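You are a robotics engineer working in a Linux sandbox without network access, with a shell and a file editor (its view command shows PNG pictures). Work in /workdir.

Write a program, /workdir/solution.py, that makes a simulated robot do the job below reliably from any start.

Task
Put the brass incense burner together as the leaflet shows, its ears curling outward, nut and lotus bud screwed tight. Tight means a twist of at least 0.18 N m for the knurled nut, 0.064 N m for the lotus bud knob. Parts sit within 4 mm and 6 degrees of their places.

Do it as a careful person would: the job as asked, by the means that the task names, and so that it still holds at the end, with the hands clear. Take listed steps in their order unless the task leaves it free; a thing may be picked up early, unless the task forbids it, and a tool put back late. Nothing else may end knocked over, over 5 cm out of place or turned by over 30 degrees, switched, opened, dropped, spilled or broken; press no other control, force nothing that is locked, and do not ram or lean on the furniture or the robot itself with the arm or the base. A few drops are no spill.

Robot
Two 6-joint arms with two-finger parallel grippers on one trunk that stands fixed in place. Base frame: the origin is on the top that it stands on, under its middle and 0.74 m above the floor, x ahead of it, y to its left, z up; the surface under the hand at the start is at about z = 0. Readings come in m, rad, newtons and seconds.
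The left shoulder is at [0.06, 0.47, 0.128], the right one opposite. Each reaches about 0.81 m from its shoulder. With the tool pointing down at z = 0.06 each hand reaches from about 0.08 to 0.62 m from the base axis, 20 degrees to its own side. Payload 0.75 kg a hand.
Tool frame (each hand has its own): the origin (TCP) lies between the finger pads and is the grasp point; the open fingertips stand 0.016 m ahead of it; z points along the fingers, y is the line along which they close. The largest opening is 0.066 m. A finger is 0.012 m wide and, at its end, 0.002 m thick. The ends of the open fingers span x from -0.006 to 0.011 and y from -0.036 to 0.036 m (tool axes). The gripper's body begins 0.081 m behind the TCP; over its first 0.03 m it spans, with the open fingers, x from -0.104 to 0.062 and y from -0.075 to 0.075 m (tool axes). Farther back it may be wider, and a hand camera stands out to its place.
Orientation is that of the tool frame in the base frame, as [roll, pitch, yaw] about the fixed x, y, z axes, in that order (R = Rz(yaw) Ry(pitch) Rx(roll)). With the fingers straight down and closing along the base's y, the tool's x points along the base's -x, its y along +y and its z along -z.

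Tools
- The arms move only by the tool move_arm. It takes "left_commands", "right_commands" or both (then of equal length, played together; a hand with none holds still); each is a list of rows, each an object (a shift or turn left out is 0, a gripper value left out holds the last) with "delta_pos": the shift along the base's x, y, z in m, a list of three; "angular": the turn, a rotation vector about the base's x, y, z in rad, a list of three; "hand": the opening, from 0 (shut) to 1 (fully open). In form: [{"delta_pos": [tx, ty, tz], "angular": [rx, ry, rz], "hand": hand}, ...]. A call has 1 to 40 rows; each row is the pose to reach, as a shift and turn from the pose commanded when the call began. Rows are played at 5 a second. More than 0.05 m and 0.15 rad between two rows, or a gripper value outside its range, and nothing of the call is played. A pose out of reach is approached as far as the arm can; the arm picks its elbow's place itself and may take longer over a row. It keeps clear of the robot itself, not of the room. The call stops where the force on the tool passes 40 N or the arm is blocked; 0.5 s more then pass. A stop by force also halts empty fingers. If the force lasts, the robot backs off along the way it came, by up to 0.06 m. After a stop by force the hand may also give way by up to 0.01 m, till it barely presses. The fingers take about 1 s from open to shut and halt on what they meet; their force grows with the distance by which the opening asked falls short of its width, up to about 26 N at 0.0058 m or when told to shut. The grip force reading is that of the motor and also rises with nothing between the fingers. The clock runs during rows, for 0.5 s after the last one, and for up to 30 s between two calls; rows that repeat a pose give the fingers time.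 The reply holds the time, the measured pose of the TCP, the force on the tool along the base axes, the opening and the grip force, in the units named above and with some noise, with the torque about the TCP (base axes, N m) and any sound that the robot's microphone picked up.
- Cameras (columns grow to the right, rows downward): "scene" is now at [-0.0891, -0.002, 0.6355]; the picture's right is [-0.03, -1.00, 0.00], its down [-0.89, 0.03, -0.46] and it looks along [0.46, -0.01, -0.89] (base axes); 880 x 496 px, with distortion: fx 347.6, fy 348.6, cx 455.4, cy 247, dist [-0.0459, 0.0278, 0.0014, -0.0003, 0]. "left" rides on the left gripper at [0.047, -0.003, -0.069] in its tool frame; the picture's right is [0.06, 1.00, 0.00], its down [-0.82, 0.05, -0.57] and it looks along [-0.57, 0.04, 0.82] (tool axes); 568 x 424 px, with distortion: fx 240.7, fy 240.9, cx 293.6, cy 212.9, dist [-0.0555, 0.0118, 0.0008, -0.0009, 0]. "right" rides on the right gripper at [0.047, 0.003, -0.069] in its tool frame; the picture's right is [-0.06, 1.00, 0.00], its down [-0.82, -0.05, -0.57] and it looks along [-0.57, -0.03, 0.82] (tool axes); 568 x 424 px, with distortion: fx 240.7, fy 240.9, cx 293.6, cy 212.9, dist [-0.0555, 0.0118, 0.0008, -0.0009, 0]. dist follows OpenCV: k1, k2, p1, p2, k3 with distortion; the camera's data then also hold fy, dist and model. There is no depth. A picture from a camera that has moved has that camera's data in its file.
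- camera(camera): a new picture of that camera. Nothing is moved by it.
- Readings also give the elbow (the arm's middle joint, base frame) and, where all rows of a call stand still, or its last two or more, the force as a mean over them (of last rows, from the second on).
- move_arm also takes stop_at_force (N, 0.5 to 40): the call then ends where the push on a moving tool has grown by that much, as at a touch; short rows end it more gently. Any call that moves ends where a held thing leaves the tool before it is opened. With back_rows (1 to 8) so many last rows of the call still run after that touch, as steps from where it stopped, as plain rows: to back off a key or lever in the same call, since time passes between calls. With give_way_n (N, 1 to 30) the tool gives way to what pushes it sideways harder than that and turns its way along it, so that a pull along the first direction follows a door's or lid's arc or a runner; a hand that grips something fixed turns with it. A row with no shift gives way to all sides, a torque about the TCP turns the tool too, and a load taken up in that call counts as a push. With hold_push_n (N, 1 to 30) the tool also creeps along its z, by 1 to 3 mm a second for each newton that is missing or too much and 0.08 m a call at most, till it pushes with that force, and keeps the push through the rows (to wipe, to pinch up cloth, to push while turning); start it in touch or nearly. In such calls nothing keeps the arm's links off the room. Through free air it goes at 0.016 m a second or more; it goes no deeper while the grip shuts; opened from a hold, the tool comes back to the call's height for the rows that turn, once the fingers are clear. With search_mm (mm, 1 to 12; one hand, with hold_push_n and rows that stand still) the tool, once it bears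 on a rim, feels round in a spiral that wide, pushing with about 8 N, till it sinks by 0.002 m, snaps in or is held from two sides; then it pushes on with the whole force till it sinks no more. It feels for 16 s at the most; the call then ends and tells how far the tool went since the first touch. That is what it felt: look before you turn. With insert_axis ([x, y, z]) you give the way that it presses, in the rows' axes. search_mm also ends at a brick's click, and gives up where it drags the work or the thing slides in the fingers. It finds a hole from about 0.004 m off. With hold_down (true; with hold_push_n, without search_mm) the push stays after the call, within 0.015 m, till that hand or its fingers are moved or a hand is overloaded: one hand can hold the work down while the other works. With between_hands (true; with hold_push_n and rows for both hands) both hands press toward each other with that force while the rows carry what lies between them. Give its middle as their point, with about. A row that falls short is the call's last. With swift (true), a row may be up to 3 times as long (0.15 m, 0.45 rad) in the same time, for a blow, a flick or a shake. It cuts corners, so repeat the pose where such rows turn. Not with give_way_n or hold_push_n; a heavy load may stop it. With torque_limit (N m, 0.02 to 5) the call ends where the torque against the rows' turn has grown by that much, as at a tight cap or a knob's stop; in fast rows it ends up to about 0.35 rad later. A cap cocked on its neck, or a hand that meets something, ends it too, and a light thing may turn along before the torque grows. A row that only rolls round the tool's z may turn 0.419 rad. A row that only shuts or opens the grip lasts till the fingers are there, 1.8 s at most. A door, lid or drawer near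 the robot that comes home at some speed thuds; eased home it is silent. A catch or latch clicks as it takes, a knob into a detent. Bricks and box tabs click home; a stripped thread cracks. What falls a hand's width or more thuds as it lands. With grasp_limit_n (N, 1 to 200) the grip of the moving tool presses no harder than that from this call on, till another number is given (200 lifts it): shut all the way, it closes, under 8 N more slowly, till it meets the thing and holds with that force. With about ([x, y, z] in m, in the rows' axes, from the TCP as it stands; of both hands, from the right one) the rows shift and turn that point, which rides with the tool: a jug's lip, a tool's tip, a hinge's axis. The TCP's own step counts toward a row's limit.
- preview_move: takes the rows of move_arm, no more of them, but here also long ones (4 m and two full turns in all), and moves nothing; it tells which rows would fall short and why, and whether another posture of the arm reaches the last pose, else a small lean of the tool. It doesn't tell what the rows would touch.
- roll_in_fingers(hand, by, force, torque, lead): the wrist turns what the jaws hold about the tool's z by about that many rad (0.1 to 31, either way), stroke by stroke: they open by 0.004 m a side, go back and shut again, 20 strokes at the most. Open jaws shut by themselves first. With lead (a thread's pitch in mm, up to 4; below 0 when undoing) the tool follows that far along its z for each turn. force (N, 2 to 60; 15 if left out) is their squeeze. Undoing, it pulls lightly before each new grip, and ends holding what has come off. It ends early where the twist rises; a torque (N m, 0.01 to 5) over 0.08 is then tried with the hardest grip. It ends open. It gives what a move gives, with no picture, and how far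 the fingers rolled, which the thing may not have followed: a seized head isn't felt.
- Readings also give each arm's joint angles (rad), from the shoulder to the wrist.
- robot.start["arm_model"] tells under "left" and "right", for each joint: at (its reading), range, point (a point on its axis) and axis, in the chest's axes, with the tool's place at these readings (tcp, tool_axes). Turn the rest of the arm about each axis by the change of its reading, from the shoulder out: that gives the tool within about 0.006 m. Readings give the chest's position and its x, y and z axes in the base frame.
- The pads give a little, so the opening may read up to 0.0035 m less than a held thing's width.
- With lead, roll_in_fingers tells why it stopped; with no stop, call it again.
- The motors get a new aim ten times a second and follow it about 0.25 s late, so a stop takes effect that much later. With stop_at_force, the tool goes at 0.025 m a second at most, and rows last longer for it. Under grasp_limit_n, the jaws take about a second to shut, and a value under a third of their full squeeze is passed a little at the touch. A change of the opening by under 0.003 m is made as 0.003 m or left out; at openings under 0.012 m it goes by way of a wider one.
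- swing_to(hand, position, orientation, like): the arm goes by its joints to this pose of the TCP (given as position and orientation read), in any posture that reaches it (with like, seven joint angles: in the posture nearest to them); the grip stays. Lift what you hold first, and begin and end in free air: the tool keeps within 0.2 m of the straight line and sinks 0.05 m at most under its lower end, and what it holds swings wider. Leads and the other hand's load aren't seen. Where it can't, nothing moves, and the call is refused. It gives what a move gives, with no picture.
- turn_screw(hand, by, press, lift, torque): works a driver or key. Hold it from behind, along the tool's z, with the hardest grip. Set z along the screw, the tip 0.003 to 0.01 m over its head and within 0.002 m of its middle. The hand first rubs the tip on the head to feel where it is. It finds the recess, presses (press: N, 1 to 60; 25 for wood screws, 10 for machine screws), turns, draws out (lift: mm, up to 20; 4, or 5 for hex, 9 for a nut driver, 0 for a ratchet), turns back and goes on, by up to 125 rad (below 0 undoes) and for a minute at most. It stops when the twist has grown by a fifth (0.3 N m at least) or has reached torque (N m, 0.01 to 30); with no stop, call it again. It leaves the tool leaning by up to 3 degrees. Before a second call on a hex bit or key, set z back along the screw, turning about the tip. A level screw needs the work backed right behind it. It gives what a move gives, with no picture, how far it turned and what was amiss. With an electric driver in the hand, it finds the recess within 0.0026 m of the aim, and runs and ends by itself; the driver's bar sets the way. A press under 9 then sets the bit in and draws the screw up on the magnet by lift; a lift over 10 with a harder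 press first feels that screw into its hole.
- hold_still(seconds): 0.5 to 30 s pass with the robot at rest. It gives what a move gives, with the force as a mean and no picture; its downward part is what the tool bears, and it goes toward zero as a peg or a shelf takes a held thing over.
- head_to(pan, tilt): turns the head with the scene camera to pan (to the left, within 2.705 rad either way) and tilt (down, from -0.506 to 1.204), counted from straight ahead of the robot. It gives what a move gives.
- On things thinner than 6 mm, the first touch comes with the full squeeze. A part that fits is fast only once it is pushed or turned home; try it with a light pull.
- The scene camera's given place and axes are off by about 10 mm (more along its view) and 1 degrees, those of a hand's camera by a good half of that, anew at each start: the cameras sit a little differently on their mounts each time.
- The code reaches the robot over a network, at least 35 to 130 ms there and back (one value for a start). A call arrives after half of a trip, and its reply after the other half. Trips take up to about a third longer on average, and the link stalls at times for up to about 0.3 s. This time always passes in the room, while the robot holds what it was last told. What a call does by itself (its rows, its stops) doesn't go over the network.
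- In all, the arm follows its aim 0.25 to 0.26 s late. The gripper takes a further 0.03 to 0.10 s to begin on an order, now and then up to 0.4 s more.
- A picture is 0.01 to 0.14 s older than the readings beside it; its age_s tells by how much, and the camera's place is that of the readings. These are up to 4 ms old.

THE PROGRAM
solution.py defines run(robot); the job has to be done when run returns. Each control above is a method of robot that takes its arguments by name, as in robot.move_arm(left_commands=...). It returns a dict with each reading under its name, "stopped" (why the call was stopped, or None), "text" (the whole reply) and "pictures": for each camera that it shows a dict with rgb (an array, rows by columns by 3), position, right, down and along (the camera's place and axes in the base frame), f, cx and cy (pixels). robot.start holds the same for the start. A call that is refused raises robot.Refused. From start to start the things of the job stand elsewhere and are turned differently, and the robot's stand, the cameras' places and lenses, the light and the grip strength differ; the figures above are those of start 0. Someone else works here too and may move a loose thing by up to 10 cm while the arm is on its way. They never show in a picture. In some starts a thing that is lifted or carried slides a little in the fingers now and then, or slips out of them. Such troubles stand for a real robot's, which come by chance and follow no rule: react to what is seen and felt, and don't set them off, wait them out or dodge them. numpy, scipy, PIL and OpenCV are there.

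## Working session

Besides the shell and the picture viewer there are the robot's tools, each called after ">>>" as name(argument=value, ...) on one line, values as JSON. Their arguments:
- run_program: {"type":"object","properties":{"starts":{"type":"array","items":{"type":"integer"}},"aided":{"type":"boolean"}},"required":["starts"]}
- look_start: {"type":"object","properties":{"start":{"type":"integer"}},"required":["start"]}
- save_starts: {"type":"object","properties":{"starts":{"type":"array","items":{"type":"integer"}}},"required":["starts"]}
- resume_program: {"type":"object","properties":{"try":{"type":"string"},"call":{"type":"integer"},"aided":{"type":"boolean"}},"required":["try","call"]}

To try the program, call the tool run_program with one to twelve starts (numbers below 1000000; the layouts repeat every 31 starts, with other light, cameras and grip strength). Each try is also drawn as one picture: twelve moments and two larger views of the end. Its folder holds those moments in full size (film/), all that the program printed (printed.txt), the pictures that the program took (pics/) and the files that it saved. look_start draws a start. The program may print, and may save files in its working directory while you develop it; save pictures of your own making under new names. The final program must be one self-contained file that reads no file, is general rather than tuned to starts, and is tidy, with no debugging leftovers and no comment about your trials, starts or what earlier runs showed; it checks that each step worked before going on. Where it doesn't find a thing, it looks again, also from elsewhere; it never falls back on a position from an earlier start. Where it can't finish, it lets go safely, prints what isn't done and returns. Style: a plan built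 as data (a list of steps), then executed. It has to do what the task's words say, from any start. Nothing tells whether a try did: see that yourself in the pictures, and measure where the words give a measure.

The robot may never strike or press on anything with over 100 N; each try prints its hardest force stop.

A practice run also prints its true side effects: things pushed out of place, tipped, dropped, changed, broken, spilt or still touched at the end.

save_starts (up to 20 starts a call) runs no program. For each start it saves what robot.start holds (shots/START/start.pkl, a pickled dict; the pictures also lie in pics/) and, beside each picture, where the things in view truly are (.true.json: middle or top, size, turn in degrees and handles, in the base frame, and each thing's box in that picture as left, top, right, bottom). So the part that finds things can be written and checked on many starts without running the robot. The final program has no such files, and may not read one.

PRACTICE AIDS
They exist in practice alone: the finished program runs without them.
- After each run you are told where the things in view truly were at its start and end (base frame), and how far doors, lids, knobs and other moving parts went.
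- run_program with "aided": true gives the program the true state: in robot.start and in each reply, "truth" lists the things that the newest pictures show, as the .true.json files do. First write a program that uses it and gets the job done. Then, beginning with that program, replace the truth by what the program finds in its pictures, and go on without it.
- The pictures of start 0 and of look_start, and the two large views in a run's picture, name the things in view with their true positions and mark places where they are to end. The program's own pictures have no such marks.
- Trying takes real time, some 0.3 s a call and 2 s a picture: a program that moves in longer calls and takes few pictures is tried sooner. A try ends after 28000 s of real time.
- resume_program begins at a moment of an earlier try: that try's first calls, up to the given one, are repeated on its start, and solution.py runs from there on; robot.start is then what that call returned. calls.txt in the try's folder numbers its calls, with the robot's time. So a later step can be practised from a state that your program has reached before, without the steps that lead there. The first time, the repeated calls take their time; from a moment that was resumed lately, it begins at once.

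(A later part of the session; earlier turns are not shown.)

```bash
cd /workdir; cat src/k_work.py src/l_main.py
```

```text
# ---------------------------------------------------------------- doing the work

PECKS = [np.zeros(3)] * 2 + [about(2, 2.4 * k) @ [0.75 * MM * np.sqrt(k), 0, 0] for k in range(1, 16)]
THREAD_PITCH = 1.2 * MM
SCREW_OPENING = 0.038
GIRTH = (0.1, 0.165)


@dataclass
class Step:
    """A part goes on a support: where, how deep it slides in (mm), with what play, and what shows the place.
    A threaded part also has the length of its thread (mm), the twist that makes it tight, and the push (N)
    that keeps its support from turning along. A flat part, which its own hand sees edge on, is watched by the other."""
    part: str
    support: str = ""
    seats: tuple = ()
    depth: float = 0.0
    play: float = 0.0
    marks: tuple = ()
    thread: float = 0.0
    torque: float = 0.0
    push: int = 0
    watched: bool = False

    @property
    def lift(self):
        return (self.depth + 25) * MM


class Work(World):
    """The skills: choosing the site, taking, setting down, fitting and screwing."""

    def begin(self, _):
        for arm in self.arms:
            arm.restate()
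            self.calibrate(arm)
            self.park(arm)
            self.calibrate(arm)
        self.missing = [self.things[name] for name in LARGE + SMALL]
        self.find()
        for arm in self.arms:
            self.take_bearings(arm)

    def take_bearings(self, arm):
        """Learns an arm's errors from a look at the larger things that stand on its side of the table."""
        large = [self.things[name] for name in LARGE]
        ahead = np.array([0.25, arm.shoulder[1] / 4, 0])
        large.sort(key=lambda thing: np.linalg.norm(thing.middle - ahead))
        self.go_to_see((ahead + large[0].middle + large[1].middle) / 3 * [1, 1, 0] + 0.1 * UP, [arm])
        self.look(arm, *large[:4])

    # ------------------------------------------------------------ where to build

    def ear_costs(self, bowls):
        """For each pose of the bowl, how hard it is to bring the ears from their stand to both sockets."""
        ear = self.things["first ear"]
        planner = Planner(self.arms, ear, self.obstacles(ear)[0], [])
        costs = planner.direct_costs((bowls[:, None] @ np.array(IN_BOWL)).reshape(-1, 4, 4), 0.045)
        return np.minimum(costs, 15).reshape(-1, 2).sum(1)

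    def sites(self):
        """Poses that the foot can be slid to, the present one first, and how hard the work would be at each."""
        foot, bud = self.things["foot"], self.things["bud"]
        loose, here = self.obstacles(foot)[0], foot.frame[:3, 3]
        rays = here + about(2, np.arange(24) * np.pi / 12)[:, None, :, 0] * np.arange(0.02, 0.31, 0.02)[:, None]
        room = np.minimum(np.minimum.accumulate(room_at(rays.reshape(-1, 3), loose).reshape(24, -1), 1), self.inset(rays)) - 0.06
        spots = np.r_[here[None], rays[room > 0.012]]
        bowls = pose(spots + ON_ROD)[:, None] @ pose(rotation=about(2, np.arange(6) * np.pi / 6))
        costs = self.ear_costs(bowls.reshape(-1, 4, 4)).reshape(len(spots), -1).min(1)
        tops = Planner(self.arms, bud, loose, []).options(pose(spots + 0.18 * UP), 0.03, upright=True)
        costs += 4 * np.minimum(cheapest(tops.state, tops.cost, len(spots)), 10)
        costs += 100 * np.maximum(0.13 - room_at(spots, [column for column in loose if column[3] > 0.2]), 0)
        for name in ("lid", "cup", "neck", "stand"):
            costs += 60 * np.maximum(0.16 - np.linalg.norm((spots - self.things[name].middle)[:, :2], axis=1), 0)
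        costs[1:] += tight_cost(room[room > 0.012]) + HOP_COST + 10 * np.linalg.norm(spots[1:] - here, axis=1)
        return pose(spots, foot.frame[:3, :3]), costs

    def set_out(self, _):
        """Slides the foot, which is too heavy to lift, to where the hands can do all the work."""
        foot = self.things["foot"]
        for _ in range(5):
            sites, costs = self.sites()
            planner, better = self.planner(foot), np.argsort(costs)[:min((costs < costs[0]).sum(), 20)]
            moves = [(planner.slide(sites[k]), costs[k]) for k in better]
            move, cost = min(moves, key=lambda pair: pair[0].cost + pair[1], default=(None, np.inf))
            if move is None or move.cost + cost > costs[0]:
                return
            if any(arm.load for arm in self.arms):
                self.empty_hands()
            else:
                self.slide(foot, move)

    def slide(self, thing, move):
        arm, shift = move.arm, (move.end - move.start)[:3, 3]
        self.close_on(thing, move)
        start = arm.frame
        try:
            arm.line(shifted(start, shift), 0.008, free=False)
        finally:
            thing.lay(shifted(thing.frame, (arm.frame - start)[:3, 3] * [1, 1, 0]), 3, 10)
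        arm.ease()
        arm.open_to(move.grip.opening)
        arm.line(shifted(arm.frame, 0.06 * UP), 0.01, free=False)
        self.see(arm, thing)

    def waiting_places(self, thing):
        """Where a small part may wait: standing if it can, and near the arm that will screw it on."""
        frames, costs = self.planner(thing).rests()
        shoulder = min((arm.shoulder for arm in self.arms), key=lambda at: np.linalg.norm(at - self.things["foot"].middle))
        reach = np.linalg.norm((frames[:, :3, 3] - shoulder)[:, :2], axis=1)
        return frames, costs + 2 * HOP_COST * (frames[:, 2, 2] < 0.9) + 1.5 * HOP_COST * ramp(reach, 0.48, 0.54)

    def is_hemmed_in(self, thing):
        """Whether the burner, once it has its ears, will keep the hands from a loose part."""
        x, y, _ = self.things["foot"].middle
        if thing.name in SMALL:
            return np.linalg.norm(thing.middle[:2] - (x, y)) < ELBOW_ROOM - 0.02
        now, later = (Planner(self.arms, thing, ROBOT_COLUMNS, burner).starts().cost.min(initial=99) for burner in ([], [(x, y, *GIRTH)]))
        return later > now + 12

    def clear_away(self, step):
        """A part that lies close to the foot is moved off while the hand can still get at it."""
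        thing = self.things[step.part]
        if thing.grip or self.is_hemmed_in(thing):
            self.carry(thing, lambda: self.waiting_places(thing), lambda move: self.set_down(thing, move.end))

    # ------------------------------------------------------------ taking and setting down

    def carry(self, thing, goals, finish, **manner):
        """Brings a thing to one of the goals, by way of the table where it has to change grips."""
        for _ in range(5):
            if not thing.grip:
                self.empty_hands()
                self.take_stock()
                if not thing.inspected:
                    self.inspect(thing)
                if thing.adrift and not self.look_in_bowl(thing):
                    raise self.lose(thing)
                self.free(thing)
                planner = self.planner(thing)
                self.take(thing, planner.fish() if thing.adrift else planner.choose(*goals(), **manner))
            move = self.planner(thing).choose(*goals(), **manner)
            self.take_turn(move.arm)
            if move.final:
                return finish(move)
            self.set_down(thing, move.end)
        raise Trouble(f"the {thing.name} does not get to its place")

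    def free(self, thing):
        """Draws a part away from whatever keeps the hands from gripping it properly."""
        planner = self.planner(thing)
        cost = planner.starts().cost.min(initial=np.inf)
        if thing.parent is None and cost > 20 and (move := planner.drag()).cost < cost:
            self.slide(thing, move)
            self.inspect(thing)
        elif thing.parent is None and not np.isfinite(cost):
            raise self.lose(thing)

    def reach_for(self, arm, thing, held, opening, marks):
        """Brings the open hand down round a thing by sight. The marks are what has to stay in view."""
        self.take_turn(arm)
        hovers = [backed_off(thing.frame @ held, distance) for distance in (0.06, 0.05, BACK_OFF)]
        self.travel(arm, next((tool for tool in hovers if arm.reaches(arm.backward(tool))), hovers[-1]), opening)
        self.see(arm, *marks)
        for distance in (0.035, 0.018):
            arm.settle(backed_off(thing.frame @ held, distance), 2.5 * MM)
            self.see(arm, marks[-1], least=FAINT_FIT)
        arm.settle(thing.frame @ held, 1.5 * MM, 0.008)
        self.look(arm, marks[-1])
        if gap(arm.frame, thing.frame @ held)[0] > 2 * MM:
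            arm.settle(thing.frame @ held, 1.5 * MM, 0.008)

    def close_on(self, thing, move):
        """Grips a thing where it is. Returns the tool's pose in the thing's frame."""
        arm, grip = move.arm, move.grip
        held = inverse(thing.frame) @ move.start @ grip.frame
        thing.failed.append((arm, thing.frame @ held))
        self.reach_for(arm, thing, held, grip.opening, [thing.parent, thing] if thing.parent else [thing])
        arm.open_to(0, grasp_limit_n=200)
        if grip.width and not max(grip.width - 0.005, 0.3 * grip.width) < arm.width < grip.width + 0.004:
            arm.open_to(grip.opening)
            raise self.lose(thing)
        return held

    def take(self, thing, move):
        arm, holder = move.arm, thing.parent
        held = self.close_on(thing, move)
        thing.hollows = [(holder, thing.local)] if holder else []
        self.attach(arm, thing, move.grip, held)
        if holder is self.things["stand"]:
            self.draw_out(arm, thing, holder)
        else:
            arm.line(shifted(arm.frame, 0.035 * UP), 0.008, free=False)
        arm.unsettle(0.5)
        self.check_load(arm)

    def draw_out(self, arm, ear, stand):
        """Leans an ear inward while lifting it: leaning outward it wedges in the light stand and takes that along."""
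        start, tenon, axis = arm.frame, place(ear.frame, 10 * MM * UP), ear.frame[:3, 1]
        for lean in (0.05, 0.09, 0.13, 0.16):
            tool = turned(start, -lean * axis, tenon)
            arm.line(tool, 0.008, free=False)
            arm.line(shifted(tool, 0.033 * UP), 0.004, free=False)
            view = arm.view()
            stays, rides = (Fit(view, stand.shape, frame, spread(4, 3), ear.solid).run(4).quality
                            for frame in (stand.frame, arm.frame @ inverse(tool) @ stand.frame))
            if rides < max(stays, GOOD_FIT):
                return
        arm.line(start, 0.008, free=False)
        self.let_go(arm)
        ear.put(stand, inverse(stand.frame) @ ear.frame, ear.freedom)
        raise Trouble(f"the {ear.name} sticks in its stand")

    def attach(self, arm, thing, grip, held):
        """The closing fingers centre the thing and square it up; along the pads it stays as it was."""
        nominal, actual = inverse(held), inverse(arm.frame) @ thing.frame
        local = turned(nominal, turn_vector(actual[:3, :3] @ nominal[:3, :3].T) * [0, 1, 0], np.zeros(3))
        local = shifted(local, (place(actual, held[:3, 3]) - place(local, held[:3, 3])) * [1, 0, 1])
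        thing.put(arm, local, spread([1.2, 0.4, 1.2], [1.5, 2, 1.5]))
        thing.grip, arm.load = Grip(inverse(local), arm.width, grip.opening, 0), thing

    def has_slipped_out(self, arm):
        return arm.width < 0.5 * arm.load.grip.width

    def check_load(self, arm, *marks):
        """Makes sure that the thing is still in the hand, and sees how it sits there. Returns the marks seen."""
        thing = arm.load
        if self.has_slipped_out(arm):
            raise Trouble(f"the {thing.name} has slipped out")
        seen = self.look(arm, thing, *marks)
        return [mark for mark in marks if mark in seen]

    def detach(self, arm):
        thing, frame = arm.load, arm.load.frame
        thing.grip = arm.load = None
        thing.lay(frame, 3, 5)
        return thing

    def lower(self, arm, aim, height, lowest, firm=(0, 0)):
        """Lowers the load stride by stride till it is borne or has reached the lowest height; between the two
        firm heights it is pushed on through some friction. Returns the height reached."""
        level = top = height
        while height > lowest + 0.1 * MM:
            before, sliding = level, firm[0] < level < firm[1]
            height = max(height - (0.007 if sliding else 0.0035), lowest)
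            arm.line(shifted(aim, height * UP), 0.003, free=False)
            level = (arm.frame - aim)[2, 3]
            lag, push = (0.011, 26) if firm[0] < level < firm[1] else (0.003, 16)
            if min(level, top - MM) > height + lag or arm.reply[arm.side + "_wrist_force"][2] > push and before - level < 0.002:
                break
        return level

    def let_go(self, arm):
        opening = arm.load.grip.opening
        arm.ease()
        arm.open_to(min(arm.width + 0.008, opening))
        arm.open_to(opening)
        self.detach(arm)

    def withdraw(self, arm):
        arm.line(backed_off(arm.frame), 0.01, free=False)
        arm.unsettle(0.7)

    def set_down(self, thing, frame):
        arm = thing.parent
        self.travel(arm, shifted(frame, 0.035 * UP) @ inverse(thing.local))
        self.check_load(arm)
        aim = frame @ inverse(thing.local)
        arm.settle(shifted(aim, 0.012 * UP), 3 * MM)
        self.lower(arm, aim, 0.012, -0.016)
        self.let_go(arm)
        thing.lay(shifted(frame, (thing.frame - frame)[:3, 3] * [1, 1, 0]), 3, 4)
        self.withdraw(arm)
        thing.failed.clear()
        if all(abs(frame[2, 2] - rest[2, 2]) > 0.01 for rest in thing.kind.rests):
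            raise self.lose(thing)
        self.see(arm, thing)

    def empty_hands(self):
        """Lays down what is held: in a way that it can rest in or, where the grip allows none, as it hangs."""
        for thing in [arm.load for arm in self.arms if arm.load]:
            planner = self.planner(thing)
            move = planner.choose(*planner.rests(grounded(thing.shape, thing.frame[:3, :3])))
            self.take_turn(move.arm)
            self.set_down(thing, move.end)

    # ------------------------------------------------------------ fitting a part

    def seats(self, step):
        """The poses that the part may end in, and what speaks against each."""
        support, part = self.things[step.support], self.things[step.part]
        frames = support.frame @ np.array(step.seats)
        if step.part == "bowl":
            return frames, self.ear_costs(frames)
        if part.kind is KINDS["ear"]:
            taken = [min(np.linalg.norm(other.frame[:3, 3] - frame[:3, 3]) for other in self.known() if other is not part) < 0.01
                     for frame in frames]
            near = np.linalg.norm(frames[:, :3, 3] - self.things["stand"].middle, axis=1)
            return frames, np.where(taken, np.inf, 50 * (near.max() - near))
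        return frames, np.zeros(len(frames))

    def put_on(self, step):
        thing = self.things[step.part]
        if not thing.seated:
            self.carry(thing, lambda: self.seats(step), lambda move: self.fit_in(step, move),
                       lift=step.lift, on_burner=True, upright=bool(step.thread))

    def put_on_bare_foot(self, step):
        """The foot can be slid only while it is bare, so this is the last time to see to its place."""
        if not self.things[step.part].seated:
            self.set_out(step)
        self.put_on(step)

    def put_in_socket(self, step):
        if not self.things[step.part].seated:
            self.find_sockets()
        self.put_on(step)

    def vantage(self, arm, hover, marks, swing=False):
        """A pose beside the hovering one from which the load hides the marks least, and the way back is free.
        Where no such pose is in reach, the wrist also swings the load out of the line of sight."""
        offsets = [0 * UP] + [about(2, angle) @ [radius, 0, rise] for radius in (0.03, 0.06, 0.09)
                              for rise in (0, 0.015, 0.03) for angle in np.arange(8) * np.pi / 4]
        offsets, rolls = map(np.array, zip(*product(offsets, (0, 0.8, -0.8, 1.4, -1.4) if swing else [0])))
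        tools = np.array([pose(hover[:3, 3] + offsets * [share, share, 1], about(2, share * rolls) @ hover[:3, :3])
                          for share in (1, 0.67, 0.33, 0)])
        loose, burner = self.obstacles()
        postures = arm.backward(tools)
        room = np.minimum(arm_clearance(arm, postures, arm.width, loose + burner),
                          clearance(place(tools @ arm.load.local, arm.load.shape.corners), loose + burner))
        shown = np.array([self.shows(arm, tool, marks) for tool in tools[0]])
        best = np.argmin(0.3 * (posture_cost(postures) + tight_cost(room + 0.005)).max(0)
                         - 6 * np.sqrt(shown / (shown.max() + 1)) + 20 * np.linalg.norm(offsets, axis=1) + 0.8 * abs(rolls))
        return tools[0, best] if swing or shown[best] > 80 else self.vantage(arm, hover, marks, swing=True)

    def feel_tip(self, arm, support, aim):
        """Rests a threaded part's rim on the tip of its screw: that tells how deep in the hand it sits."""
        thing, beside = arm.load, shifted(aim, 6.5 * MM * aim[:3, 1])
        arm.settle(shifted(beside, 0.008 * UP), 1.5 * MM)
        height = self.lower(arm, beside, 0.008, -0.012)
        if abs(height) < 0.007:
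            self.belief.loosen(thing.slot, spread([0.5, 0, 1.5], 0))
            slope = thing.slope(thing.frame[:3, 3]) - support.slope(thing.frame[:3, 3])
            self.belief.update(slope[2:3], np.array([-height]), np.eye(1) * (0.4 * MM) ** 2)
        arm.line(shifted(arm.frame, 0.008 * UP), 0.004, free=False)

    def fit_in(self, step, move):
        thing, support, arm = self.things[step.part], self.things[step.support], move.arm
        marks, depth = [self.things[name] for name in step.marks], step.depth * MM
        seat = inverse(support.frame) @ move.end
        home = (step.thread + min(0.6 * (step.depth - step.thread), 5)) * MM

        def aim(height=0.0):
            return shifted(support.frame @ seat, height * UP) @ inverse(thing.local)

        def check():
            """Looks at part and place. Tells whether the part was seen."""
            if not watcher or self.has_slipped_out(arm):
                self.check_load(arm, *marks)
                return True
            self.belief.loosen(thing.slot, spread([1.5, 0, 1.5], [0, 2.5, 0]))
            self.look(arm, *marks)
            return thing in self.look(watcher, *marks, thing, stuff="brass")

        def is_home():
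            if watcher:
                check()
            return not watcher or gap(thing.frame, support.frame @ seat)[0] < home + MM

        self.travel(arm, self.vantage(arm, aim(step.lift), marks))
        thing.hollows = [(support, shifted(seat, step.thread * MM * UP))]
        if not self.check_load(arm, *marks):
            raise self.lose(support.root)
        over = aim(depth + 0.015)
        arm.line(shifted(over, max((arm.frame - over)[2, 3], 0) * UP))
        arm.settle(over, 2 * MM)
        watcher = step.watched and self.post_watcher(arm, shifted(support.frame @ seat, depth * UP))
        sightings = [check()]
        if step.thread:
            self.feel_tip(arm, support, aim(depth))
        for offset in PECKS:
            posture = arm.backward(aim())
            if not arm.reaches(posture) or arm_clearance(arm, posture, arm.width, *self.obstacles()) < 0:
                raise Trouble(f"the {thing.name} has swung round in the fingers")
            arm.settle(shifted(aim(depth + 0.005), offset), 0.7 * MM)
            sightings.append(check())
            if not any(sightings[-2:]):
                raise Trouble(f"the {thing.name} does not sit in the hand as it should")
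            target = shifted(aim(), offset)
            if gap(arm.frame, shifted(target, (depth + 0.005) * UP))[0] > 1.5 * MM:
                arm.settle(shifted(target, (depth + 0.005) * UP), 0.7 * MM)
            height = self.lower(arm, target, depth + 0.005, (step.thread - 8) * MM, (home, depth - 0.004))
            if height < (step.thread - 5.5) * MM:
                raise self.lose(support.root)
            if height < home and is_home():
                break
            arm.line(shifted(arm.frame, (depth + 0.005 - height) * UP), 0.005, free=False)
        else:
            raise Trouble(f"the {thing.name} does not go in")
        if step.thread:
            self.detach(arm)
            thing.put(support, shifted(seat, step.thread * MM * UP), spread([0.2, 0.2, 1], [0.3, 0.3, 0]))
            thing.seated = True
            self.stroke(arm, step, self.sweep(arm)[1], 3)
            return
        self.let_go(arm)
        thing.put(support, seat, spread([step.play, step.play, 0.3], [0.4, 0.4, 3]))
        thing.seated = True
        self.withdraw(arm)
        seen = self.look(watcher or arm, *marks, thing, stuff="brass" if watcher else "parts")
        self.take_turn(arm)
        if thing not in seen:
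            raise self.lose(thing)

    # ------------------------------------------------------------ screwing

    def sweep(self, arm):
        """The wrist angles between which the hand can turn freely where it is."""
        angles = np.arange(-2.7, 2.71, 0.15)
        postures = arm.posture + np.outer(angles - arm.posture[5], np.eye(6)[5])
        blocked = angles[arm_clearance(arm, postures, SCREW_OPENING, *self.obstacles()) < 0.008]
        return (max(blocked[blocked < arm.posture[5] - 0.15] + 0.15, default=-2.7),
                min(blocked[blocked > arm.posture[5] + 0.15] - 0.15, default=2.7))

    def stroke(self, arm, step, to, push, row=0.4, limit=None):
        """Presses on a gripped part, turns it along its thread and lets go. Tells whether it met the torque limit."""
        thing, start, width = self.things[step.part], arm.reading[5], arm.width
        pressing = {"hold_push_n": push} if push else {}
        if push:
            arm.send([arm.command] * (2 + push), **pressing)
        arm.twist(to, row, torque_limit=limit or 0.04 + 0.4 * step.torque, **pressing)
        met = "torque" in (arm.reply["stopped"] or "") and abs(arm.width - width) < 1.8 * MM
        thing.local = shifted(thing.local, -THREAD_PITCH * UP * (arm.reading[5] - start) / (2 * np.pi))
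        arm.restate()
        arm.open_to(SCREW_OPENING)
        return met

    def regrip(self, arm, step, angle, squeeze):
        """Turns the open hand back, looks, and takes the part again. Returns how far it still stands out."""
        thing, marks = self.things[step.part], [self.things[name] for name in step.marks]
        arm.twist(angle)
        self.belief.loosen(thing.root.slot, spread([1, 1, 0], [0, 0, 5]))
        self.belief.loosen(thing.slot, spread([0, 0, 0.7], 0))
        self.look(arm, *marks, thing)
        tool = thing.parent.frame @ pose(thing.local[:3, 3]) @ thing.kind.grips[0].frame
        tool = tool @ pose(rotation=about(2, heading(inverse(tool) @ arm.frame)))
        if np.linalg.norm((arm.frame - tool)[:3, 3] * [1, 1, 0.4]) > 1.2 * MM:
            arm.settle(tool, 1.2 * MM)
            arm.ease()
        arm.open_to(0, grasp_limit_n=squeeze)
        if abs(arm.width - thing.kind.grips[0].width) > 0.005:
            thing.seated = False
            raise self.lose(thing)
        return (thing.local - step.seats[0])[2, 3]

    def hand_on(self, step):
        """The arm whose open hand is round a threaded part; one is brought there if need be."""
        thing = self.things[step.part]
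        for arm in self.arms:
            if np.linalg.norm(arm.frame[:3, 3] - thing.middle) < 0.025:
                return arm
        planner = self.planner(thing)
        ways = planner.options(thing.frame[None], on_burner=True, upright=True)
        if not len(ways.cost):
            raise Trouble(f"no hand gets at the {thing.name}")
        arm, grip = planner.holds[ways.hold[ways.cost.argmin()]]
        held = inverse(thing.frame) @ ways.frame[ways.cost.argmin()] @ grip.frame
        self.reach_for(arm, thing, held, SCREW_OPENING, [self.things[step.marks[0]]])
        return arm

    def screw(self, step):
        """Puts a part on its thread, runs it down with long strokes and tightens it."""
        self.put_on(step)
        arm = self.hand_on(step)
        low, high = self.sweep(arm)
        push, squeeze = (3, 200) if step.push > 3 else (0, 16)
        spare = 2
        for _ in range(24):
            gap_left = self.regrip(arm, step, low, squeeze)
            met = self.stroke(arm, step, high, push)
            spare -= gap_left < 0.7 * MM
            if met and gap_left < 2.5 * MM or spare < 0:
                if self.tighten(arm, step, max(low, min(high - 0.9, -0.5))):
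                    return self.withdraw(arm)
                spare = 1
        raise Trouble(f"the {step.part} does not get tight")

    def tighten(self, arm, step, angle):
        """Twists with the hardest grip, pressing so that what lies below holds still, till the twist is met twice."""
        met = 0
        for share in (1, 1, 0.85, 0.7, 0.7):
            self.regrip(arm, step, angle, 200)
            push, limit = int(step.push * np.sqrt(share)), share * (1.5 * step.torque + 0.05)
            met += self.stroke(arm, step, angle + 0.8, push, 0.025, limit)
            if met == 2:
                return True
        return False

    # ------------------------------------------------------------ when something goes wrong

    def back_out(self):
        """Frees both hands, upward, and notes what they have lost."""
        for arm in self.arms:
            arm.ease()
            if arm.load and self.has_slipped_out(arm):
                thing = self.detach(arm)
                thing.local = shifted(thing.local, -thing.solid.corners[:, 2].min() * UP)
                self.lose(thing)
            if not arm.load:
                arm.open_to(max(arm.width, SCREW_OPENING))
            if not self.is_parked(arm):
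                rises = [shifted(arm.frame, rise * UP) for rise in (0.07, 0.05, 0.03)]
                arm.line(next((tool for tool in rises if arm.reaches(arm.backward(tool))), arm.frame), 0.01, free=False)
            arm.restate()

    def perform(self, action, step):
        """Does one step, and after a mishap gets its bearings and tries again."""
        trouble, searches = None, 0
        for attempt in range(10):
            try:
                if trouble:
                    self.back_out()
                    searches += 1
                    self.find()
                    searches = 0
                if attempt % 3 == 2:
                    self.empty_hands()
                return action(self, step)
            except (Trouble, self.robot.Refused, ValueError, cv2.error) as reason:
                trouble = reason
            if searches == 2:
                break
        raise Trouble(str(trouble))

    def finish(self, _):
        """Puts down whatever is still held, and takes both hands away."""
        self.back_out()
        self.empty_hands()
        for arm in self.arms:
            self.park(arm)

# ---------------------------------------------------------------- the plan

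def above(height, yaws=(0,)):
    return [pose(height * MM * UP, about(2, yaw)) for yaw in yaws]


ON_ROD = 60 * MM * UP
IN_BOWL = [side @ pose([SOCKET_RADIUS * MM, 0, 19 * MM]) for side in (np.eye(4), HALF_TURN)]
PLAN = [
    (Work.begin, Step("parts")),
    (Work.set_out, Step("foot")),
    (Work.put_on_bare_foot, Step("stem", "foot", above(24), 56, 1.5, ("foot",))),
    *[(Work.clear_away, Step(part)) for part in ("nut", "bud", "cup", "lid", "neck")],
    (Work.put_on, Step("bowl", "foot", above(60, np.arange(12) * np.pi / 12), 20, 0.4, ("foot", "stem"))),
    (Work.screw, Step("nut", "foot", above(63.5), 16.5, 0.3, ("bowl",), thread=8.5, torque=0.18, push=3)),
    (Work.put_in_socket, Step("first ear", "bowl", IN_BOWL, 20.6, 0.5, ("bowl",), watched=True)),
    (Work.put_in_socket, Step("second ear", "bowl", IN_BOWL, 20.6, 0.5, ("bowl",), watched=True)),
    (Work.put_on, Step("neck", "bowl", above(49.6), 6.4, 1.2, ("bowl",))),
    (Work.put_on, Step("cup", "neck", above(6), 22, 1.0, ("neck",))),
    (Work.put_on, Step("lid", "neck", above(10.5), 31.5, 1.2, ("neck", "cup"))),
    (Work.screw, Step("bud", "lid", above(61.6), 11.4, 0.3, ("lid",), thread=7, torque=0.064, push=9)),
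]
MAY_BE_LEFT_OUT = (Work.set_out, Work.clear_away)


def run(robot):
    work = Work(robot)
    for done, (action, step) in enumerate(PLAN):
        try:
            work.perform(action, step)
        except Trouble as reason:
            if action not in MAY_BE_LEFT_OUT:
                left = [step.part for _, step in PLAN[done:] if step.support]
                print(f"Stopped: {reason}. Not done: {', '.join(left)}.")
                break
    else:
        print("The burner is put together, with nut and bud tight.")
    try:
        work.missing.clear()
        work.perform(Work.finish, None)
    except Trouble as reason:
        print(f"The hands are not clear: {reason}.")
```

```bash
cd /workdir; cat /tmp/b4.py; sed -n 1,92p src/c_parts.py; time python /tmp/b4.py
```

```text
import sys; sys.path.insert(0,'/tmp')
from b2 import *
D=load('037_start200'); L=D['log']; ims=[]
for k in (45,57,116):
    n=[n for n in D['notes'] if n['call']==k-1 and n['name']=='bowl'][0]; t=time.time()
    v=View(pic_of(L[k][2]),n['cam']); bf=n['frame']; F=search(v,bf); f=F[0]
    tr={o['name'].split()[-1]:o for o in L[k][2]['truth']}; rel=np.subtract(tr['nut']['centre'],tr['bowl']['centre'])
    e=lambda f:(place(f.frame,NUT.middle)-place(bf,[0,0,.028])-rel)*1e3
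    print(k,'q %.2f m %.2f'%(f.quality,f.merit),e(f).round(1),'tilt %.0f/%d'%(np.degrees(np.arccos(f.frame[2,2])),tr['nut']['tilt']),rel*1e3)
    c=v.pixels(place(bf,[0,0,.02])).astype(int); ims.append(draw(v,dots(f),zoom=2.5,box=(c[0]-90,c[1]-90,c[0]+90,c[1]+90),text=str(k)))
cv2.imwrite('/tmp/o.png',np.hstack([cv2.resize(i,(450,450)) for i in ims])[...,::-1])

# ---------------------------------------------------------------- the burner's parts

HALF_TURN = pose(rotation=about(2, np.pi))
SOCKET_RADIUS, SOCKET_TOP = 70.4, 39.6

FOOT = Shape(Lathe([(0, 0), (66, 0), (66, 8.5), (31, 22), (4, 22), (4, 78), (3.2, 80), (0, 80)], (2, 3, 4, 6)))
STEM = Shape(Lathe([(6.7, 0), (18.3, 0), (25.2, 14), (25.2, 22), (18.3, 36), (6.7, 36), (6.7, 0)], (0, 1, 4, 5)))
SOCKET = Shape(box(60.9, 63.6, 16.8, 15.7, SOCKET_TOP), box(77.2, 79.9, 16.8, 15.7, SOCKET_TOP),
               box(60.9, 79.9, 2.7, 15.7, SOCKET_TOP, 7.05), box(60.9, 79.9, 2.7, 15.7, SOCKET_TOP, -7.05),
               box(50, 60.9, 11, 25, 34.4))
SOCKETS = SOCKET + SOCKET.at(HALF_TURN)
BASIN = Shape(Lathe([(4.5, 0), (20, 0), (34.7, 4), (49.3, 12), (54.1, 20), (56, 26.4), (53, 37), (49.3, 44), (48.4, 48),
                     (50, 49), (50, 56), (46.2, 56), (46.2, 30), (40, 16), (24, 3), (4.5, 3), (4.5, 0)], (9, 10, 11, 15)))
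BOWL = BASIN + SOCKETS
NUT = Shape(Lathe([(4.5, 10), (4.5, 0), (9.7, 0), (9.7, 18.8), (13.3, 18.8), (13.3, 39), (0, 39)], (1, 2, 3, 4, 5)))
EAR = Shape(box(-5, 5, 7.6, 0, 22.4), slab([(-6.5, 22.4), (6.5, 22.4), (10.1, 49.7), (-3.1, 49.7)], 7.6),
            slab([(-3.1, 49.7), (10.1, 49.7), (18.9, 65.6), (13.7, 80), (1.2, 66.8)], 7.6),
            slab([(23.2 + 10.8 * np.cos(a), 74.4 + 10.8 * np.sin(a)) for a in np.arange(20) * np.pi / 10], 10))
NECK = Shape(Lathe([(24.6, 6.4), (41, 6.4), (41, 0), (44, 0), (44, 6.4), (54, 6.4), (54, 10.5), (28.5, 10.5),
                    (28.5, 28), (25.9, 28), (24.6, 25.6), (24.6, 6.4)], range(10)))
CUP = Shape(Lathe([(0, 0), (20.4, 0), (22.9, 3.7), (22.9, 22), (27.5, 22), (27.5, 36), (25.4, 36), (25.4, 31), (0, 31)],
                  (4, 5, 6)))
LID = Shape(Lathe([(0, 0), (36, 0), (36, 3), (32.7, 6), (32.7, 33.8), (22.5, 43.4), (11, 47.7), (11, 61.6), (3, 61.6),
                   (3, 71), (1.5, 73), (0, 73)], (6, 7, 8)))
BUD = Shape(Lathe([(3.3, 8), (3.3, 0), (9, 0), (9, 4.8), (13.2, 12.3), (13.2, 24.2), (0, 42.2)], (1, 2)))
HOLDER = Shape(box(15.1, 35.3, 18.4, 8, 28.2))
HOLDERS = HOLDER + HOLDER.at(HALF_TURN)
STAND = Shape(box(-60, 60, 60, 0, 8)) + HOLDERS
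STAND_IN_BLOCKS = Shape(*[box(x, x + 30, 30, 0, 8, y) for x in (-60, -30, 0, 30) for y in (-15, 15)]) + HOLDERS
IN_STAND = [side @ pose([25.2 * MM, 0, 8 * MM]) for side in (np.eye(4), HALF_TURN)]
LEAFLET_WIDTH = 0.42

ARM_BASES = {"left": pose([0.06, 0.47, 0]), "right": pose([0.06, -0.47, 0])}
PLATE = Block([(111.7 * np.cos(a), 111.7 * np.sin(a), z) for a in np.radians(np.arange(22.5, 360, 45)) for z in (0, 7)])
TURRET = Shape(Lathe([(0, 0), (72, 0), (72, 130), (0, 130)]), box(-200, 0, 112, 0, 50))
MAST_FOOT = Lathe([(0, 0), (47, 0), (47, 60), (0, 60)])
MAST = Shape(MAST_FOOT, box(-170, -110, 62, 300, 301))
LANDMARKS = Shape(MAST_FOOT, *[(PLATE, base) for base in ARM_BASES.values()])


def lying(a, b):
    """A turned part on its side, touching the table with two corners (radius, height) of its outline."""
    rotation = about(1, np.arctan2(b[0] - a[0], b[1] - a[1]) - np.pi / 2)
    return pose(rotation @ [a[0] + b[0], 0, -a[1] - b[1]] * MM / 2, rotation)


def upside_down(height):
    return pose(height * MM * UP, about(1, np.pi))


def flat(side):
    """An ear on one of its faces."""
    rotation = about(0, side * np.radians(89))
    return pose(4.5 * MM * UP - rotation @ EAR.middle, rotation)


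def grounded(shape, rotation):
    """A shape turned so, with its middle over the origin and its lowest point on the table."""
    return pose(-rotation @ shape.middle * [1, 1, 0] - (shape.corners @ rotation[2]).min() * UP, rotation)


def against_rod():
    """The ways in which the nut comes to rest when it is loose in the bowl: beside the rod, or leaning on its tip."""
    ways = [(15.5 + 8 * np.cos(angle) ** 2, 17 + 3 * np.cos(angle) ** 2, angle, 84 - 15 * np.cos(angle)) for angle in np.arange(8) * np.pi / 4]
    ways += [(11.5, 25, 0, 120), (16, 24, 0, 108), (10, 27, np.pi, 55), (15, 25, np.pi, 68)]
    frames = np.array([pose([radius * MM, 0, height * MM], about(2, yaw) @ about(1, np.radians(tilt))) @ pose(-NUT.middle)
                       for radius, height, yaw, tilt in ways])
    return (pose(rotation=about(2, np.arange(30) * np.pi / 15))[:, None] @ frames).reshape(-1, 4, 4)


def fingers(opening):
    """Both fingers in the tool's frame, drawn a little too large."""
    corners = np.array([(10, -0.5, 17.5), (-2, -0.5, 17.5), (10, 3, 17.5), (-2, 3, 17.5), (-18, 3, -30), (18, 3, -30),
                        (18, 20, -25), (-18, 20, -25), (23, 30, -50), (-26, 6, -55), (-26, 32, -55), (23, 6, -50)])
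    return Shape(*[Block((corners + [0, opening / 2 / MM, 0]) * [1, side, 1]) for side in (1, -1)])


class FingerOutline:
    """The fingers' outline as their own camera sees it."""
    middle = np.zeros(3)

    def __init__(self, opening):
        corners = np.array([(16.96, 17.96, -25), (8.74, -0.32, 16.54), (-0.82, -0.85, 15.21), (-16.98, 3.55, -30)]) * MM
        shares = [np.linspace(0, 0.96, 30), np.linspace(0.15, 0.85, 12), np.linspace(0.04, 1, 30)]
        runs = list(zip(corners + [0, opening / 2, 0], np.diff(corners, axis=0), shares))
        points = np.concatenate([start + np.outer(share, run) for start, run, share in runs])
        tangents = np.concatenate([np.tile(unit(run), (len(share), 1)) for _, run, share in runs])
        self.points, self.tangents = np.r_[points, points * [1, -1, 1]], np.r_[-tangents, tangents * [1, -1, 1]]

    def edges(self, *_):
        return self.points, self.tangents, np.ones(len(self.points), bool)
45 q 0.30 m 0.28 [-1.9  9.7 -7.5] tilt 92/120 [ 9.  7. -3.]
57 q 0.31 m 0.30 [-2.9 11.  -5.7] tilt 93/120 [ 9.  7. -3.]
116 q 0.29 m 0.28 [-2.   9.8 -6.3] tilt 92/120 [ 9.  7. -3.]
real	0m6.655s
user	0m6.659s
sys	0m0.151s
```

```bash
cd /workdir; cat src/d_vision.py
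```

```text
# ---------------------------------------------------------------- pictures

CLOTH = np.array([90, 115, 82], np.float32)


def pixels_of(mask):
    return np.argwhere(mask)[:, ::-1]


def grown(mask, pixels):
    disc = cv2.getStructuringElement(cv2.MORPH_ELLIPSE, (2 * abs(pixels) + 1,) * 2)
    return (cv2.dilate if pixels > 0 else cv2.erode)(mask.astype(np.uint8), disc) > 0


def camera_pose(picture):
    u, _, v = np.linalg.svd(np.array([picture["right"], picture["down"], picture["along"]]).T)
    return pose(picture["position"], u @ v)


class View:
    """A picture, the place it was taken from, what screens it, and the maps that fitting needs."""

    def __init__(self, picture, frame=None, stuff="parts", screen=None):
        self.rgb = picture["rgb"]
        self.image = cv2.GaussianBlur(self.rgb.astype(np.float32), (0, 0), 0.6)
        self.size = np.array(self.rgb.shape[1::-1])
        self.focal = np.array([picture["f"], picture["fy"]])
        self.centre = np.array([picture["cx"], picture["cy"]])
        self.distortion = np.array(picture["dist"])
        self.frame = camera_pose(picture) if frame is None else frame
        self.open = np.pad(np.ones(self.size[::-1] - 6, np.float32), 3)
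        self.stuff, self.screen = stuff, screen

    @property
    def eye(self):
        return self.frame[:3, 3]

    @cached_property
    def green(self):
        r, g, b = self.image.transpose(2, 0, 1)
        return (g > 1.1 * r) & (g > 1.1 * b) & (g > 25)

    @cached_property
    def cloth(self):
        return np.median(self.image[self.green], 0) if self.green.sum() > 500 else CLOTH

    @cached_property
    def tints(self):
        """The shares of red, green and blue, with the camera's colour cast taken out."""
        colour = self.image * (CLOTH / CLOTH[1] * self.cloth[1] / self.cloth)
        return colour.transpose(2, 0, 1) / (colour.sum(2) + 30)

    @cached_property
    def warmth(self):
        return self.tints[0] - self.tints[2]

    @cached_property
    def material(self):
        """How much each pixel looks like what is sought: any of the parts, yellow brass alone, or the robot's grey."""
        r, g, _ = self.image.transpose(2, 0, 1)
        if self.stuff == "robot":
            grey = ramp(r / (g + 1) * self.cloth[1] / self.cloth[0], 1.1, 1.25)
            return np.maximum(grey, ramp(g / self.cloth[1], 0.6, 0.4)) * ramp(self.warmth, 0.22, 0.14)
        warm = np.maximum(ramp(self.warmth, 0.12, 0.3), ramp(r, 170, 210) * ramp(r - g, -15, -3))
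        if self.stuff == "brass":
            return warm * np.maximum(ramp(self.tints[1] - self.tints[2], 0.09, 0.15), ramp(g, 170, 200))
        return warm

    @cached_property
    def edge_maps(self):
        """Evidence for an outline facing each of 16 ways, then for an inner edge lying each of 8 ways."""
        level = cv2.dilate(self.image, np.ones((3, 3))) + 25
        gx, gy = (cv2.Sobel(self.image, cv2.CV_32F, a, 1 - a, scale=0.25) / level for a in (1, 0))
        xx, yy, xy = (gx * gx).sum(2), (gy * gy).sum(2), (gx * gy).sum(2)
        ways = np.c_[np.cos(np.arange(16) * np.pi / 8), np.sin(np.arange(16) * np.pi / 8)].astype(np.float32)
        steep = [np.sqrt(np.maximum(c * c * xx + s * s * yy + 2 * c * s * xy, 0)) for c, s in ways[:8]]
        steep = [ramp(steep[k] - steep[k - 4], 0.01, 0.15) for k in range(8)]
        ahead = [cv2.warpAffine(self.material, np.float32([[1, 0, -2 * c], [0, 1, -2 * s]]), tuple(self.size),
                                borderMode=cv2.BORDER_REPLICATE) for c, s in ways]
        maps = [steep[k % 8] * ahead[k - 8] * (1 - 0.7 * ahead[k]) for k in range(16)]
        maps += [0.7 * steep[k] * np.minimum(ahead[k], ahead[k + 8]) for k in range(8)]
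        return np.stack([cv2.GaussianBlur(m, (0, 0), 1.2) * self.open for m in maps])

    def pixels(self, points):
        local = (np.asarray(points) - self.eye) @ self.frame[:3, :3]
        x, y = np.moveaxis(local[..., :2] / np.maximum(local[..., 2:], MM), -1, 0)
        rr = np.minimum(x * x + y * y, 3.0)
        k1, k2, p1, p2, _ = self.distortion
        gain = 1 + rr * (k1 + k2 * rr)
        bent = [x * gain + 2 * p1 * x * y + p2 * (rr + 2 * x * x), y * gain + p1 * (rr + 2 * y * y) + 2 * p2 * x * y]
        return np.stack(bent, -1) * self.focal + self.centre

    def rays(self, pixels):
        lens = np.array([[self.focal[0], 0, self.centre[0]], [0, self.focal[1], self.centre[1]], [0, 0, 1]])
        flat = cv2.undistortPoints(np.array(pixels, float).reshape(-1, 1, 2), lens, self.distortion)[:, 0]
        return np.c_[flat, np.ones(len(flat))] @ self.frame[:3, :3].T

    def on_level(self, pixels, height):
        rays = self.rays(pixels)
        return self.eye + rays * (height - self.eye[2]) / np.minimum(rays[:, 2:], -1e-3)

    def sample(self, image, pixels):
        pixels = pixels.astype(np.float32)
        return cv2.remap(image, pixels[..., 0], pixels[..., 1], cv2.INTER_LINEAR, borderMode=cv2.BORDER_REPLICATE)

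    def is_open(self, pixels):
        x, y = np.moveaxis(np.clip(np.round(pixels), 0, self.size - 1).astype(int), -1, 0)
        return self.open[y, x]

    def hide(self, points, margin=3):
        """Leaves out of all fits what lies behind the convex hull of these points."""
        hull = cv2.convexHull(np.round(self.pixels(points)).astype(np.int32))
        cv2.fillConvexPoly(self.open, hull, 0)
        cv2.polylines(self.open, [hull], True, 0, 2 * margin)

    def silhouette(self, shape, frame):
        """The shape's image as a small mask, and that mask's corner in the picture."""
        hulls = [self.pixels(place(frame, hull)) for hull in shape.hulls]
        corner = np.floor(np.concatenate(hulls).min(0)).astype(int) - 6
        size = np.minimum(np.concatenate(hulls).max(0).astype(int) + 7 - corner, 600)
        mask = np.zeros(size[::-1], np.uint8)
        for hull in hulls:
            cv2.fillConvexPoly(mask, cv2.convexHull(np.round(4 * (hull - corner)).astype(np.int32)), 255, cv2.LINE_AA, 2)
        return mask > 200, corner

    def covered(self, shape, frame, margin=0):
        """The rows and columns of the pixels that the shape covers."""
        inside, corner = self.silhouette(shape, frame)
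        return tuple(np.clip(pixels_of(grown(inside, margin)) + corner, 0, self.size - 1).T[::-1])

    def contrast(self, shape, frame):
        """How much more of what is sought lies within the shape's outline than just outside it."""
        inside, wider = (self.material[self.covered(shape, frame, margin)] for margin in (0, 6))
        return inside.mean() - (wider.sum() - inside.sum()) / (len(wider) - len(inside))

    def normals(self, points, tangents):
        pixels = self.pixels(points)
        along = unit(self.pixels(points + 0.1 * MM * tangents) - pixels)
        return pixels, np.c_[along[:, 1], -along[:, 0]]

    def nearest_edges(self, pixels, normals, outer, reach):
        """For each expected edge point: how far along its normal the edge is found, and how surely."""
        steps = np.arange(-reach - 2.5, reach + 2.51, 0.5)
        lines = pixels[:, None] + steps[:, None] * normals[:, None]
        aside = np.c_[-normals[:, 1], normals[:, 0]][:, None]
        left, centre, right = (self.sample(self.image, lines + k * aside) for k in (-1.5, 0, 1.5))
        colour, material = (left + centre + right) / 3, self.sample(self.material, lines)
        inner, beyond = material[:, 1:-9], material[:, 9:-1]
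        level = np.maximum(colour[:, 5:-3], colour[:, 3:-5]).mean(1, keepdims=True) + 25
        steep = np.linalg.norm((colour[:, 5:-3] - colour[:, 3:-5]) / level, axis=2)
        askew = np.linalg.norm((left - right)[:, 5:-5] / level, axis=2) / 3
        before, here, after, steps = steep[:, :-2], steep[:, 1:-1], steep[:, 2:], steps[5:-5]
        sure = np.where(outer[:, None], (0.4 + 0.6 * inner) * (1 - 0.7 * beyond), 0.4 + 0.6 * np.maximum(inner, beyond))
        sure = sure * (here >= after) * (here > before) * ramp(here, 0.015, 0.09) * ramp(askew / (here + 1e-6), 0.6, 0.25)
        merit = sure * (1 + np.minimum(here, 0.3)) * np.exp(-0.5 * (steps / (0.6 * reach)) ** 2)
        best = np.arange(len(pixels)), merit.argmax(1)
        fraction = (before[best] - after[best]) / np.minimum(before[best] - 2 * here[best] + after[best], -1e-9)
        return steps[best[1]] + 0.25 * np.clip(fraction, -1, 1), sure[best]


# ---------------------------------------------------------------- fitting shapes to edges

def spread(shift, rotation):
    """A covariance from standard deviations: shift in mm, rotation in degrees, one or three of each."""
    return np.diag(np.r_[np.broadcast_to(shift, 3) * MM, np.radians(np.broadcast_to(rotation, 3))] ** 2)


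class Fit:
    """Finds the pose of a shape in a view, near an expected pose with a covariance about the shape's middle."""

    def __init__(self, view, shape, expected, covariance, others=None):
        self.view, self.shape, self.expected, self.others = view, shape, expected, others
        self.belief = np.linalg.inv(covariance)
        self.spread = np.linalg.cholesky(covariance)
        self.frame, self.covariance, self.quality, self.merit, self.count = expected, covariance, 0.0, -np.inf, 0

    def edges(self, frame):
        back = inverse(frame)
        eye = place(back, self.view.eye)
        step = max(np.linalg.norm(eye - self.shape.middle) * 3.5 / self.view.focal[0], MM)
        edges = self.shape.edges(eye, step, self.others and self.others.at(back))
        if self.view.screen:
            points = place(frame, edges[0])
            seen = self.view.screen.last_hit(points, unit(self.view.eye - points)) < 0
            edges = [values[seen] for values in edges]
        return edges

    def departure(self, frame):
        middle = self.shape.middle
        return np.r_[place(frame, middle) - place(self.expected, middle),
                     turn_vector(frame[:3, :3] @ self.expected[:3, :3].T)]

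    def moved(self, frame, change):
        return shifted(turned(frame, change[3:], place(frame, self.shape.middle)), change[:3])

    def measure(self, frame, edges, reach):
        """The edge offsets in pixels, their weights, and how they change with the pose."""
        points, tangents = place(frame, edges[0]), edges[1] @ frame[:3, :3].T
        pixels, normals = self.view.normals(points, tangents)
        offset, weight = self.view.nearest_edges(pixels, normals, edges[2], reach)
        shown = self.view.is_open(pixels)
        weight = weight * shown / (1 + (offset / max(0.3 * reach, 0.5)) ** 2)
        slope = ((self.view.pixels(points + 1e-5 * np.eye(3)[:, None]) - pixels) * normals).sum(2).T / 1e-5
        return offset, weight, np.c_[slope, np.cross(points - place(frame, self.shape.middle), slope)], shown.sum()

    def settle(self, frame, edges, reaches):
        """Slides the shape onto the nearest edges, and keeps the outcome if it is the best so far."""
        if len(edges[0]) < 8:
            return
        for reach in reaches:
            offset, weight, slope, count = self.measure(frame, edges, reach)
            trust = weight * min(1, 60 / max(count, 1)) * (4 / reach) ** 2
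            if reach > 4:
                trust = trust * np.where(edges[2], 3 * weight, 0.1)
            normal = slope.T @ (slope * trust[:, None]) + self.belief
            pull = slope.T @ (trust * offset) - self.belief @ self.departure(frame)
            frame = self.moved(frame, np.linalg.solve(normal, pull))
        away = self.departure(frame)
        quality = weight.sum() / (count + 10)
        merit = quality - 0.004 * away @ self.belief @ away
        if merit > self.merit:
            self.frame, self.quality, self.merit, self.count = frame, quality, merit, count
            self.covariance = np.linalg.inv(normal)

    def scan(self, frame, pixels):
        """Scores shifts of the outline over the picture and returns the best as (score, pose)."""
        points, tangents, outer = self.edges(frame)
        if len(points) < 8:
            return []
        some = np.linspace(0, len(points) - 1, min(len(points), 160)).astype(int)
        at, normals = self.view.normals(place(frame, points[some]), tangents[some] @ frame[:3, :3].T)
        way = np.round(np.arctan2(normals[:, 1], normals[:, 0]) / (np.pi / 8)).astype(int)
        way = np.where(outer[some], way % 16, 16 + way % 8)[:, None, None]
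        grid = np.arange(-pixels, pixels + 1, 2)
        x, y = (np.clip(np.round(at[:, k:k + 1]).astype(int) + grid, 0, self.view.size[k] - 1) for k in (0, 1))
        x, y = x[:, None, :], y[:, :, None]
        score = self.view.edge_maps[way, y, x].sum(0) / (0.7 * self.view.open[y, x].sum(0) + 0.3 * len(some))
        peaks = np.argwhere(score >= cv2.dilate(score, np.ones((5, 5))))
        peaks = peaks[np.argsort(-score[tuple(peaks.T)])[:3]]
        middle = place(frame, self.shape.middle)
        depth = (middle - self.view.eye) @ self.view.frame[:3, 2]
        targets = self.view.eye + depth * self.view.rays(self.view.pixels(middle) + grid[peaks[:, ::-1]])
        return [(score[j, i], shifted(frame, target - middle)) for (j, i), target in zip(peaks, targets)]

    def run(self, shakes=12, turns=(0,)):
        """Searches as widely as the covariance asks, also from these extra turns about the upright."""
        middle = place(self.expected, self.shape.middle)
        sight = middle - self.view.eye
        distance = np.linalg.norm(sight)
        width = 2.5 * np.linalg.norm(self.spread[:3], 2) / distance
        depth = min(1.5 * np.linalg.norm(unit(sight) @ self.spread[:3]) / distance, 0.2)
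        pixels = int(min(width * self.view.focal[0], 80))
        starts = [(0, self.expected)]
        if pixels > 6:
            starts += sorted((found for angle in turns for scale in np.arange(-int(depth / 0.05), int(depth / 0.05) + 1)
                              for found in self.scan(self.moved(self.expected, np.r_[sight * 0.05 * scale, angle * UP]),
                                                     pixels)), key=lambda found: -found[0])[:5]
        for _, frame in starts:
            self.settle(frame, self.edges(frame), (10, 7, 5, 4, 3, 2, 2))
        dice = np.random.default_rng(0)
        for k in range(shakes):
            if k % 4 == 0:
                edges = self.edges(self.frame)
            change = self.spread @ dice.normal(size=6)
            change[:3] *= min(1, 0.02 / width)
            change[:3] += sight * dice.normal() * min(depth / 2, 0.02)
            change[3:] = np.clip(change[3:], -0.06, 0.06)
            self.settle(self.moved(self.frame, change), edges, (7, 5, 4, 3, 2, 2)[k % 2 * 2:])
        self.merit = -np.inf
        self.settle(self.frame, self.edges(self.frame), (2, 2, 2))
        return self

    def evidence(self):
        """The departure from the expected pose that the picture alone speaks for, and its covariance."""
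        information = np.linalg.inv(self.covariance)
        noise = np.linalg.inv(information - 0.999 * self.belief)
        return noise @ information @ self.departure(self.frame), noise
```

View /tmp/o.png

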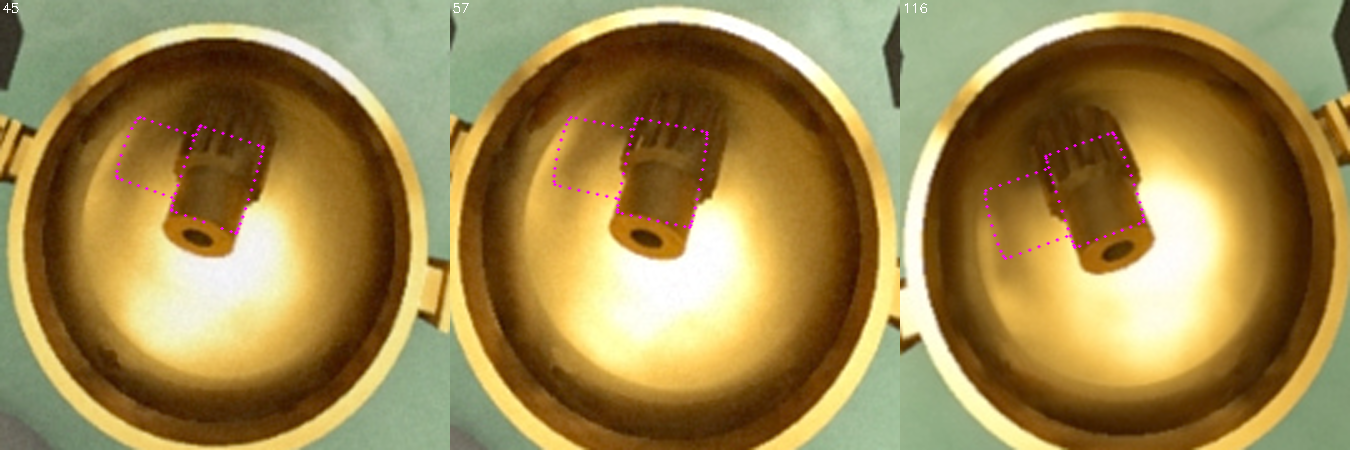

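```bash
cd /workdir; cat /tmp/b2.py
```

```text
import sys; sys.path.insert(0,'/workdir/tools')
from lib import *
def search(view,bf):
    others=BASIN.at(bf)+FOOT.at(shifted(bf,-.06*UP))
    fits=[Fit(view,NUT,frame,spread([2,2,1],[4,4,7]),others) for frame in bf@against_rod()]
    for fit in fits: fit.settle(fit.frame,fit.edges(fit.frame),(6,4,3,2))
    top=sorted(fits,key=lambda o:-o.merit)[:10]
    return sorted((f.run(8) for f in top),key=lambda f:-f.merit)
if __name__=='__main__':
  D=load('036_start200'); L=D['log']; ims=[]
  for k in (21,25,46,50,89,120,137,154,171,205,231,259):
    n=[n for n in D['notes'] if n['call']==k-1 and n['name']=='bowl'][0]; t=time.time()
    v=View(pic_of(L[k][2]),n['cam']); bf=n['frame']; F=search(v,bf); f=F[0]
    tr={o['name'].split()[-1]:o for o in L[k][2]['truth']}; rel=np.subtract(tr['nut']['centre'],tr['bowl']['centre'])
    e=lambda f:(place(f.frame,NUT.middle)-place(bf,[0,0,.028])-rel)*1e3
    other=[g for g in F if gap(g.frame,f.frame)[0]>.008]
    print(k,'q %.2f m %.2f'%(f.quality,f.merit),e(f).round(1),'tilt %.0f/%d'%(np.degrees(np.arccos(f.frame[2,2])),tr['nut']['tilt']),'other',other and '%.2f'%other[0].merit,'%.0fs'%(time.time()-t),flush=True)
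    c=v.pixels(place(bf,[0,0,.02])).astype(int); ims.append(draw(v,dots(f),zoom=2.5,box=(c[0]-70,c[1]-70,c[0]+70,c[1]+70),text=str(k)))
  cv2.imwrite('/tmp/o.png',np.vstack([np.hstack(ims[i:i+4]) for i in (0,4,8)])[...,::-1])
```

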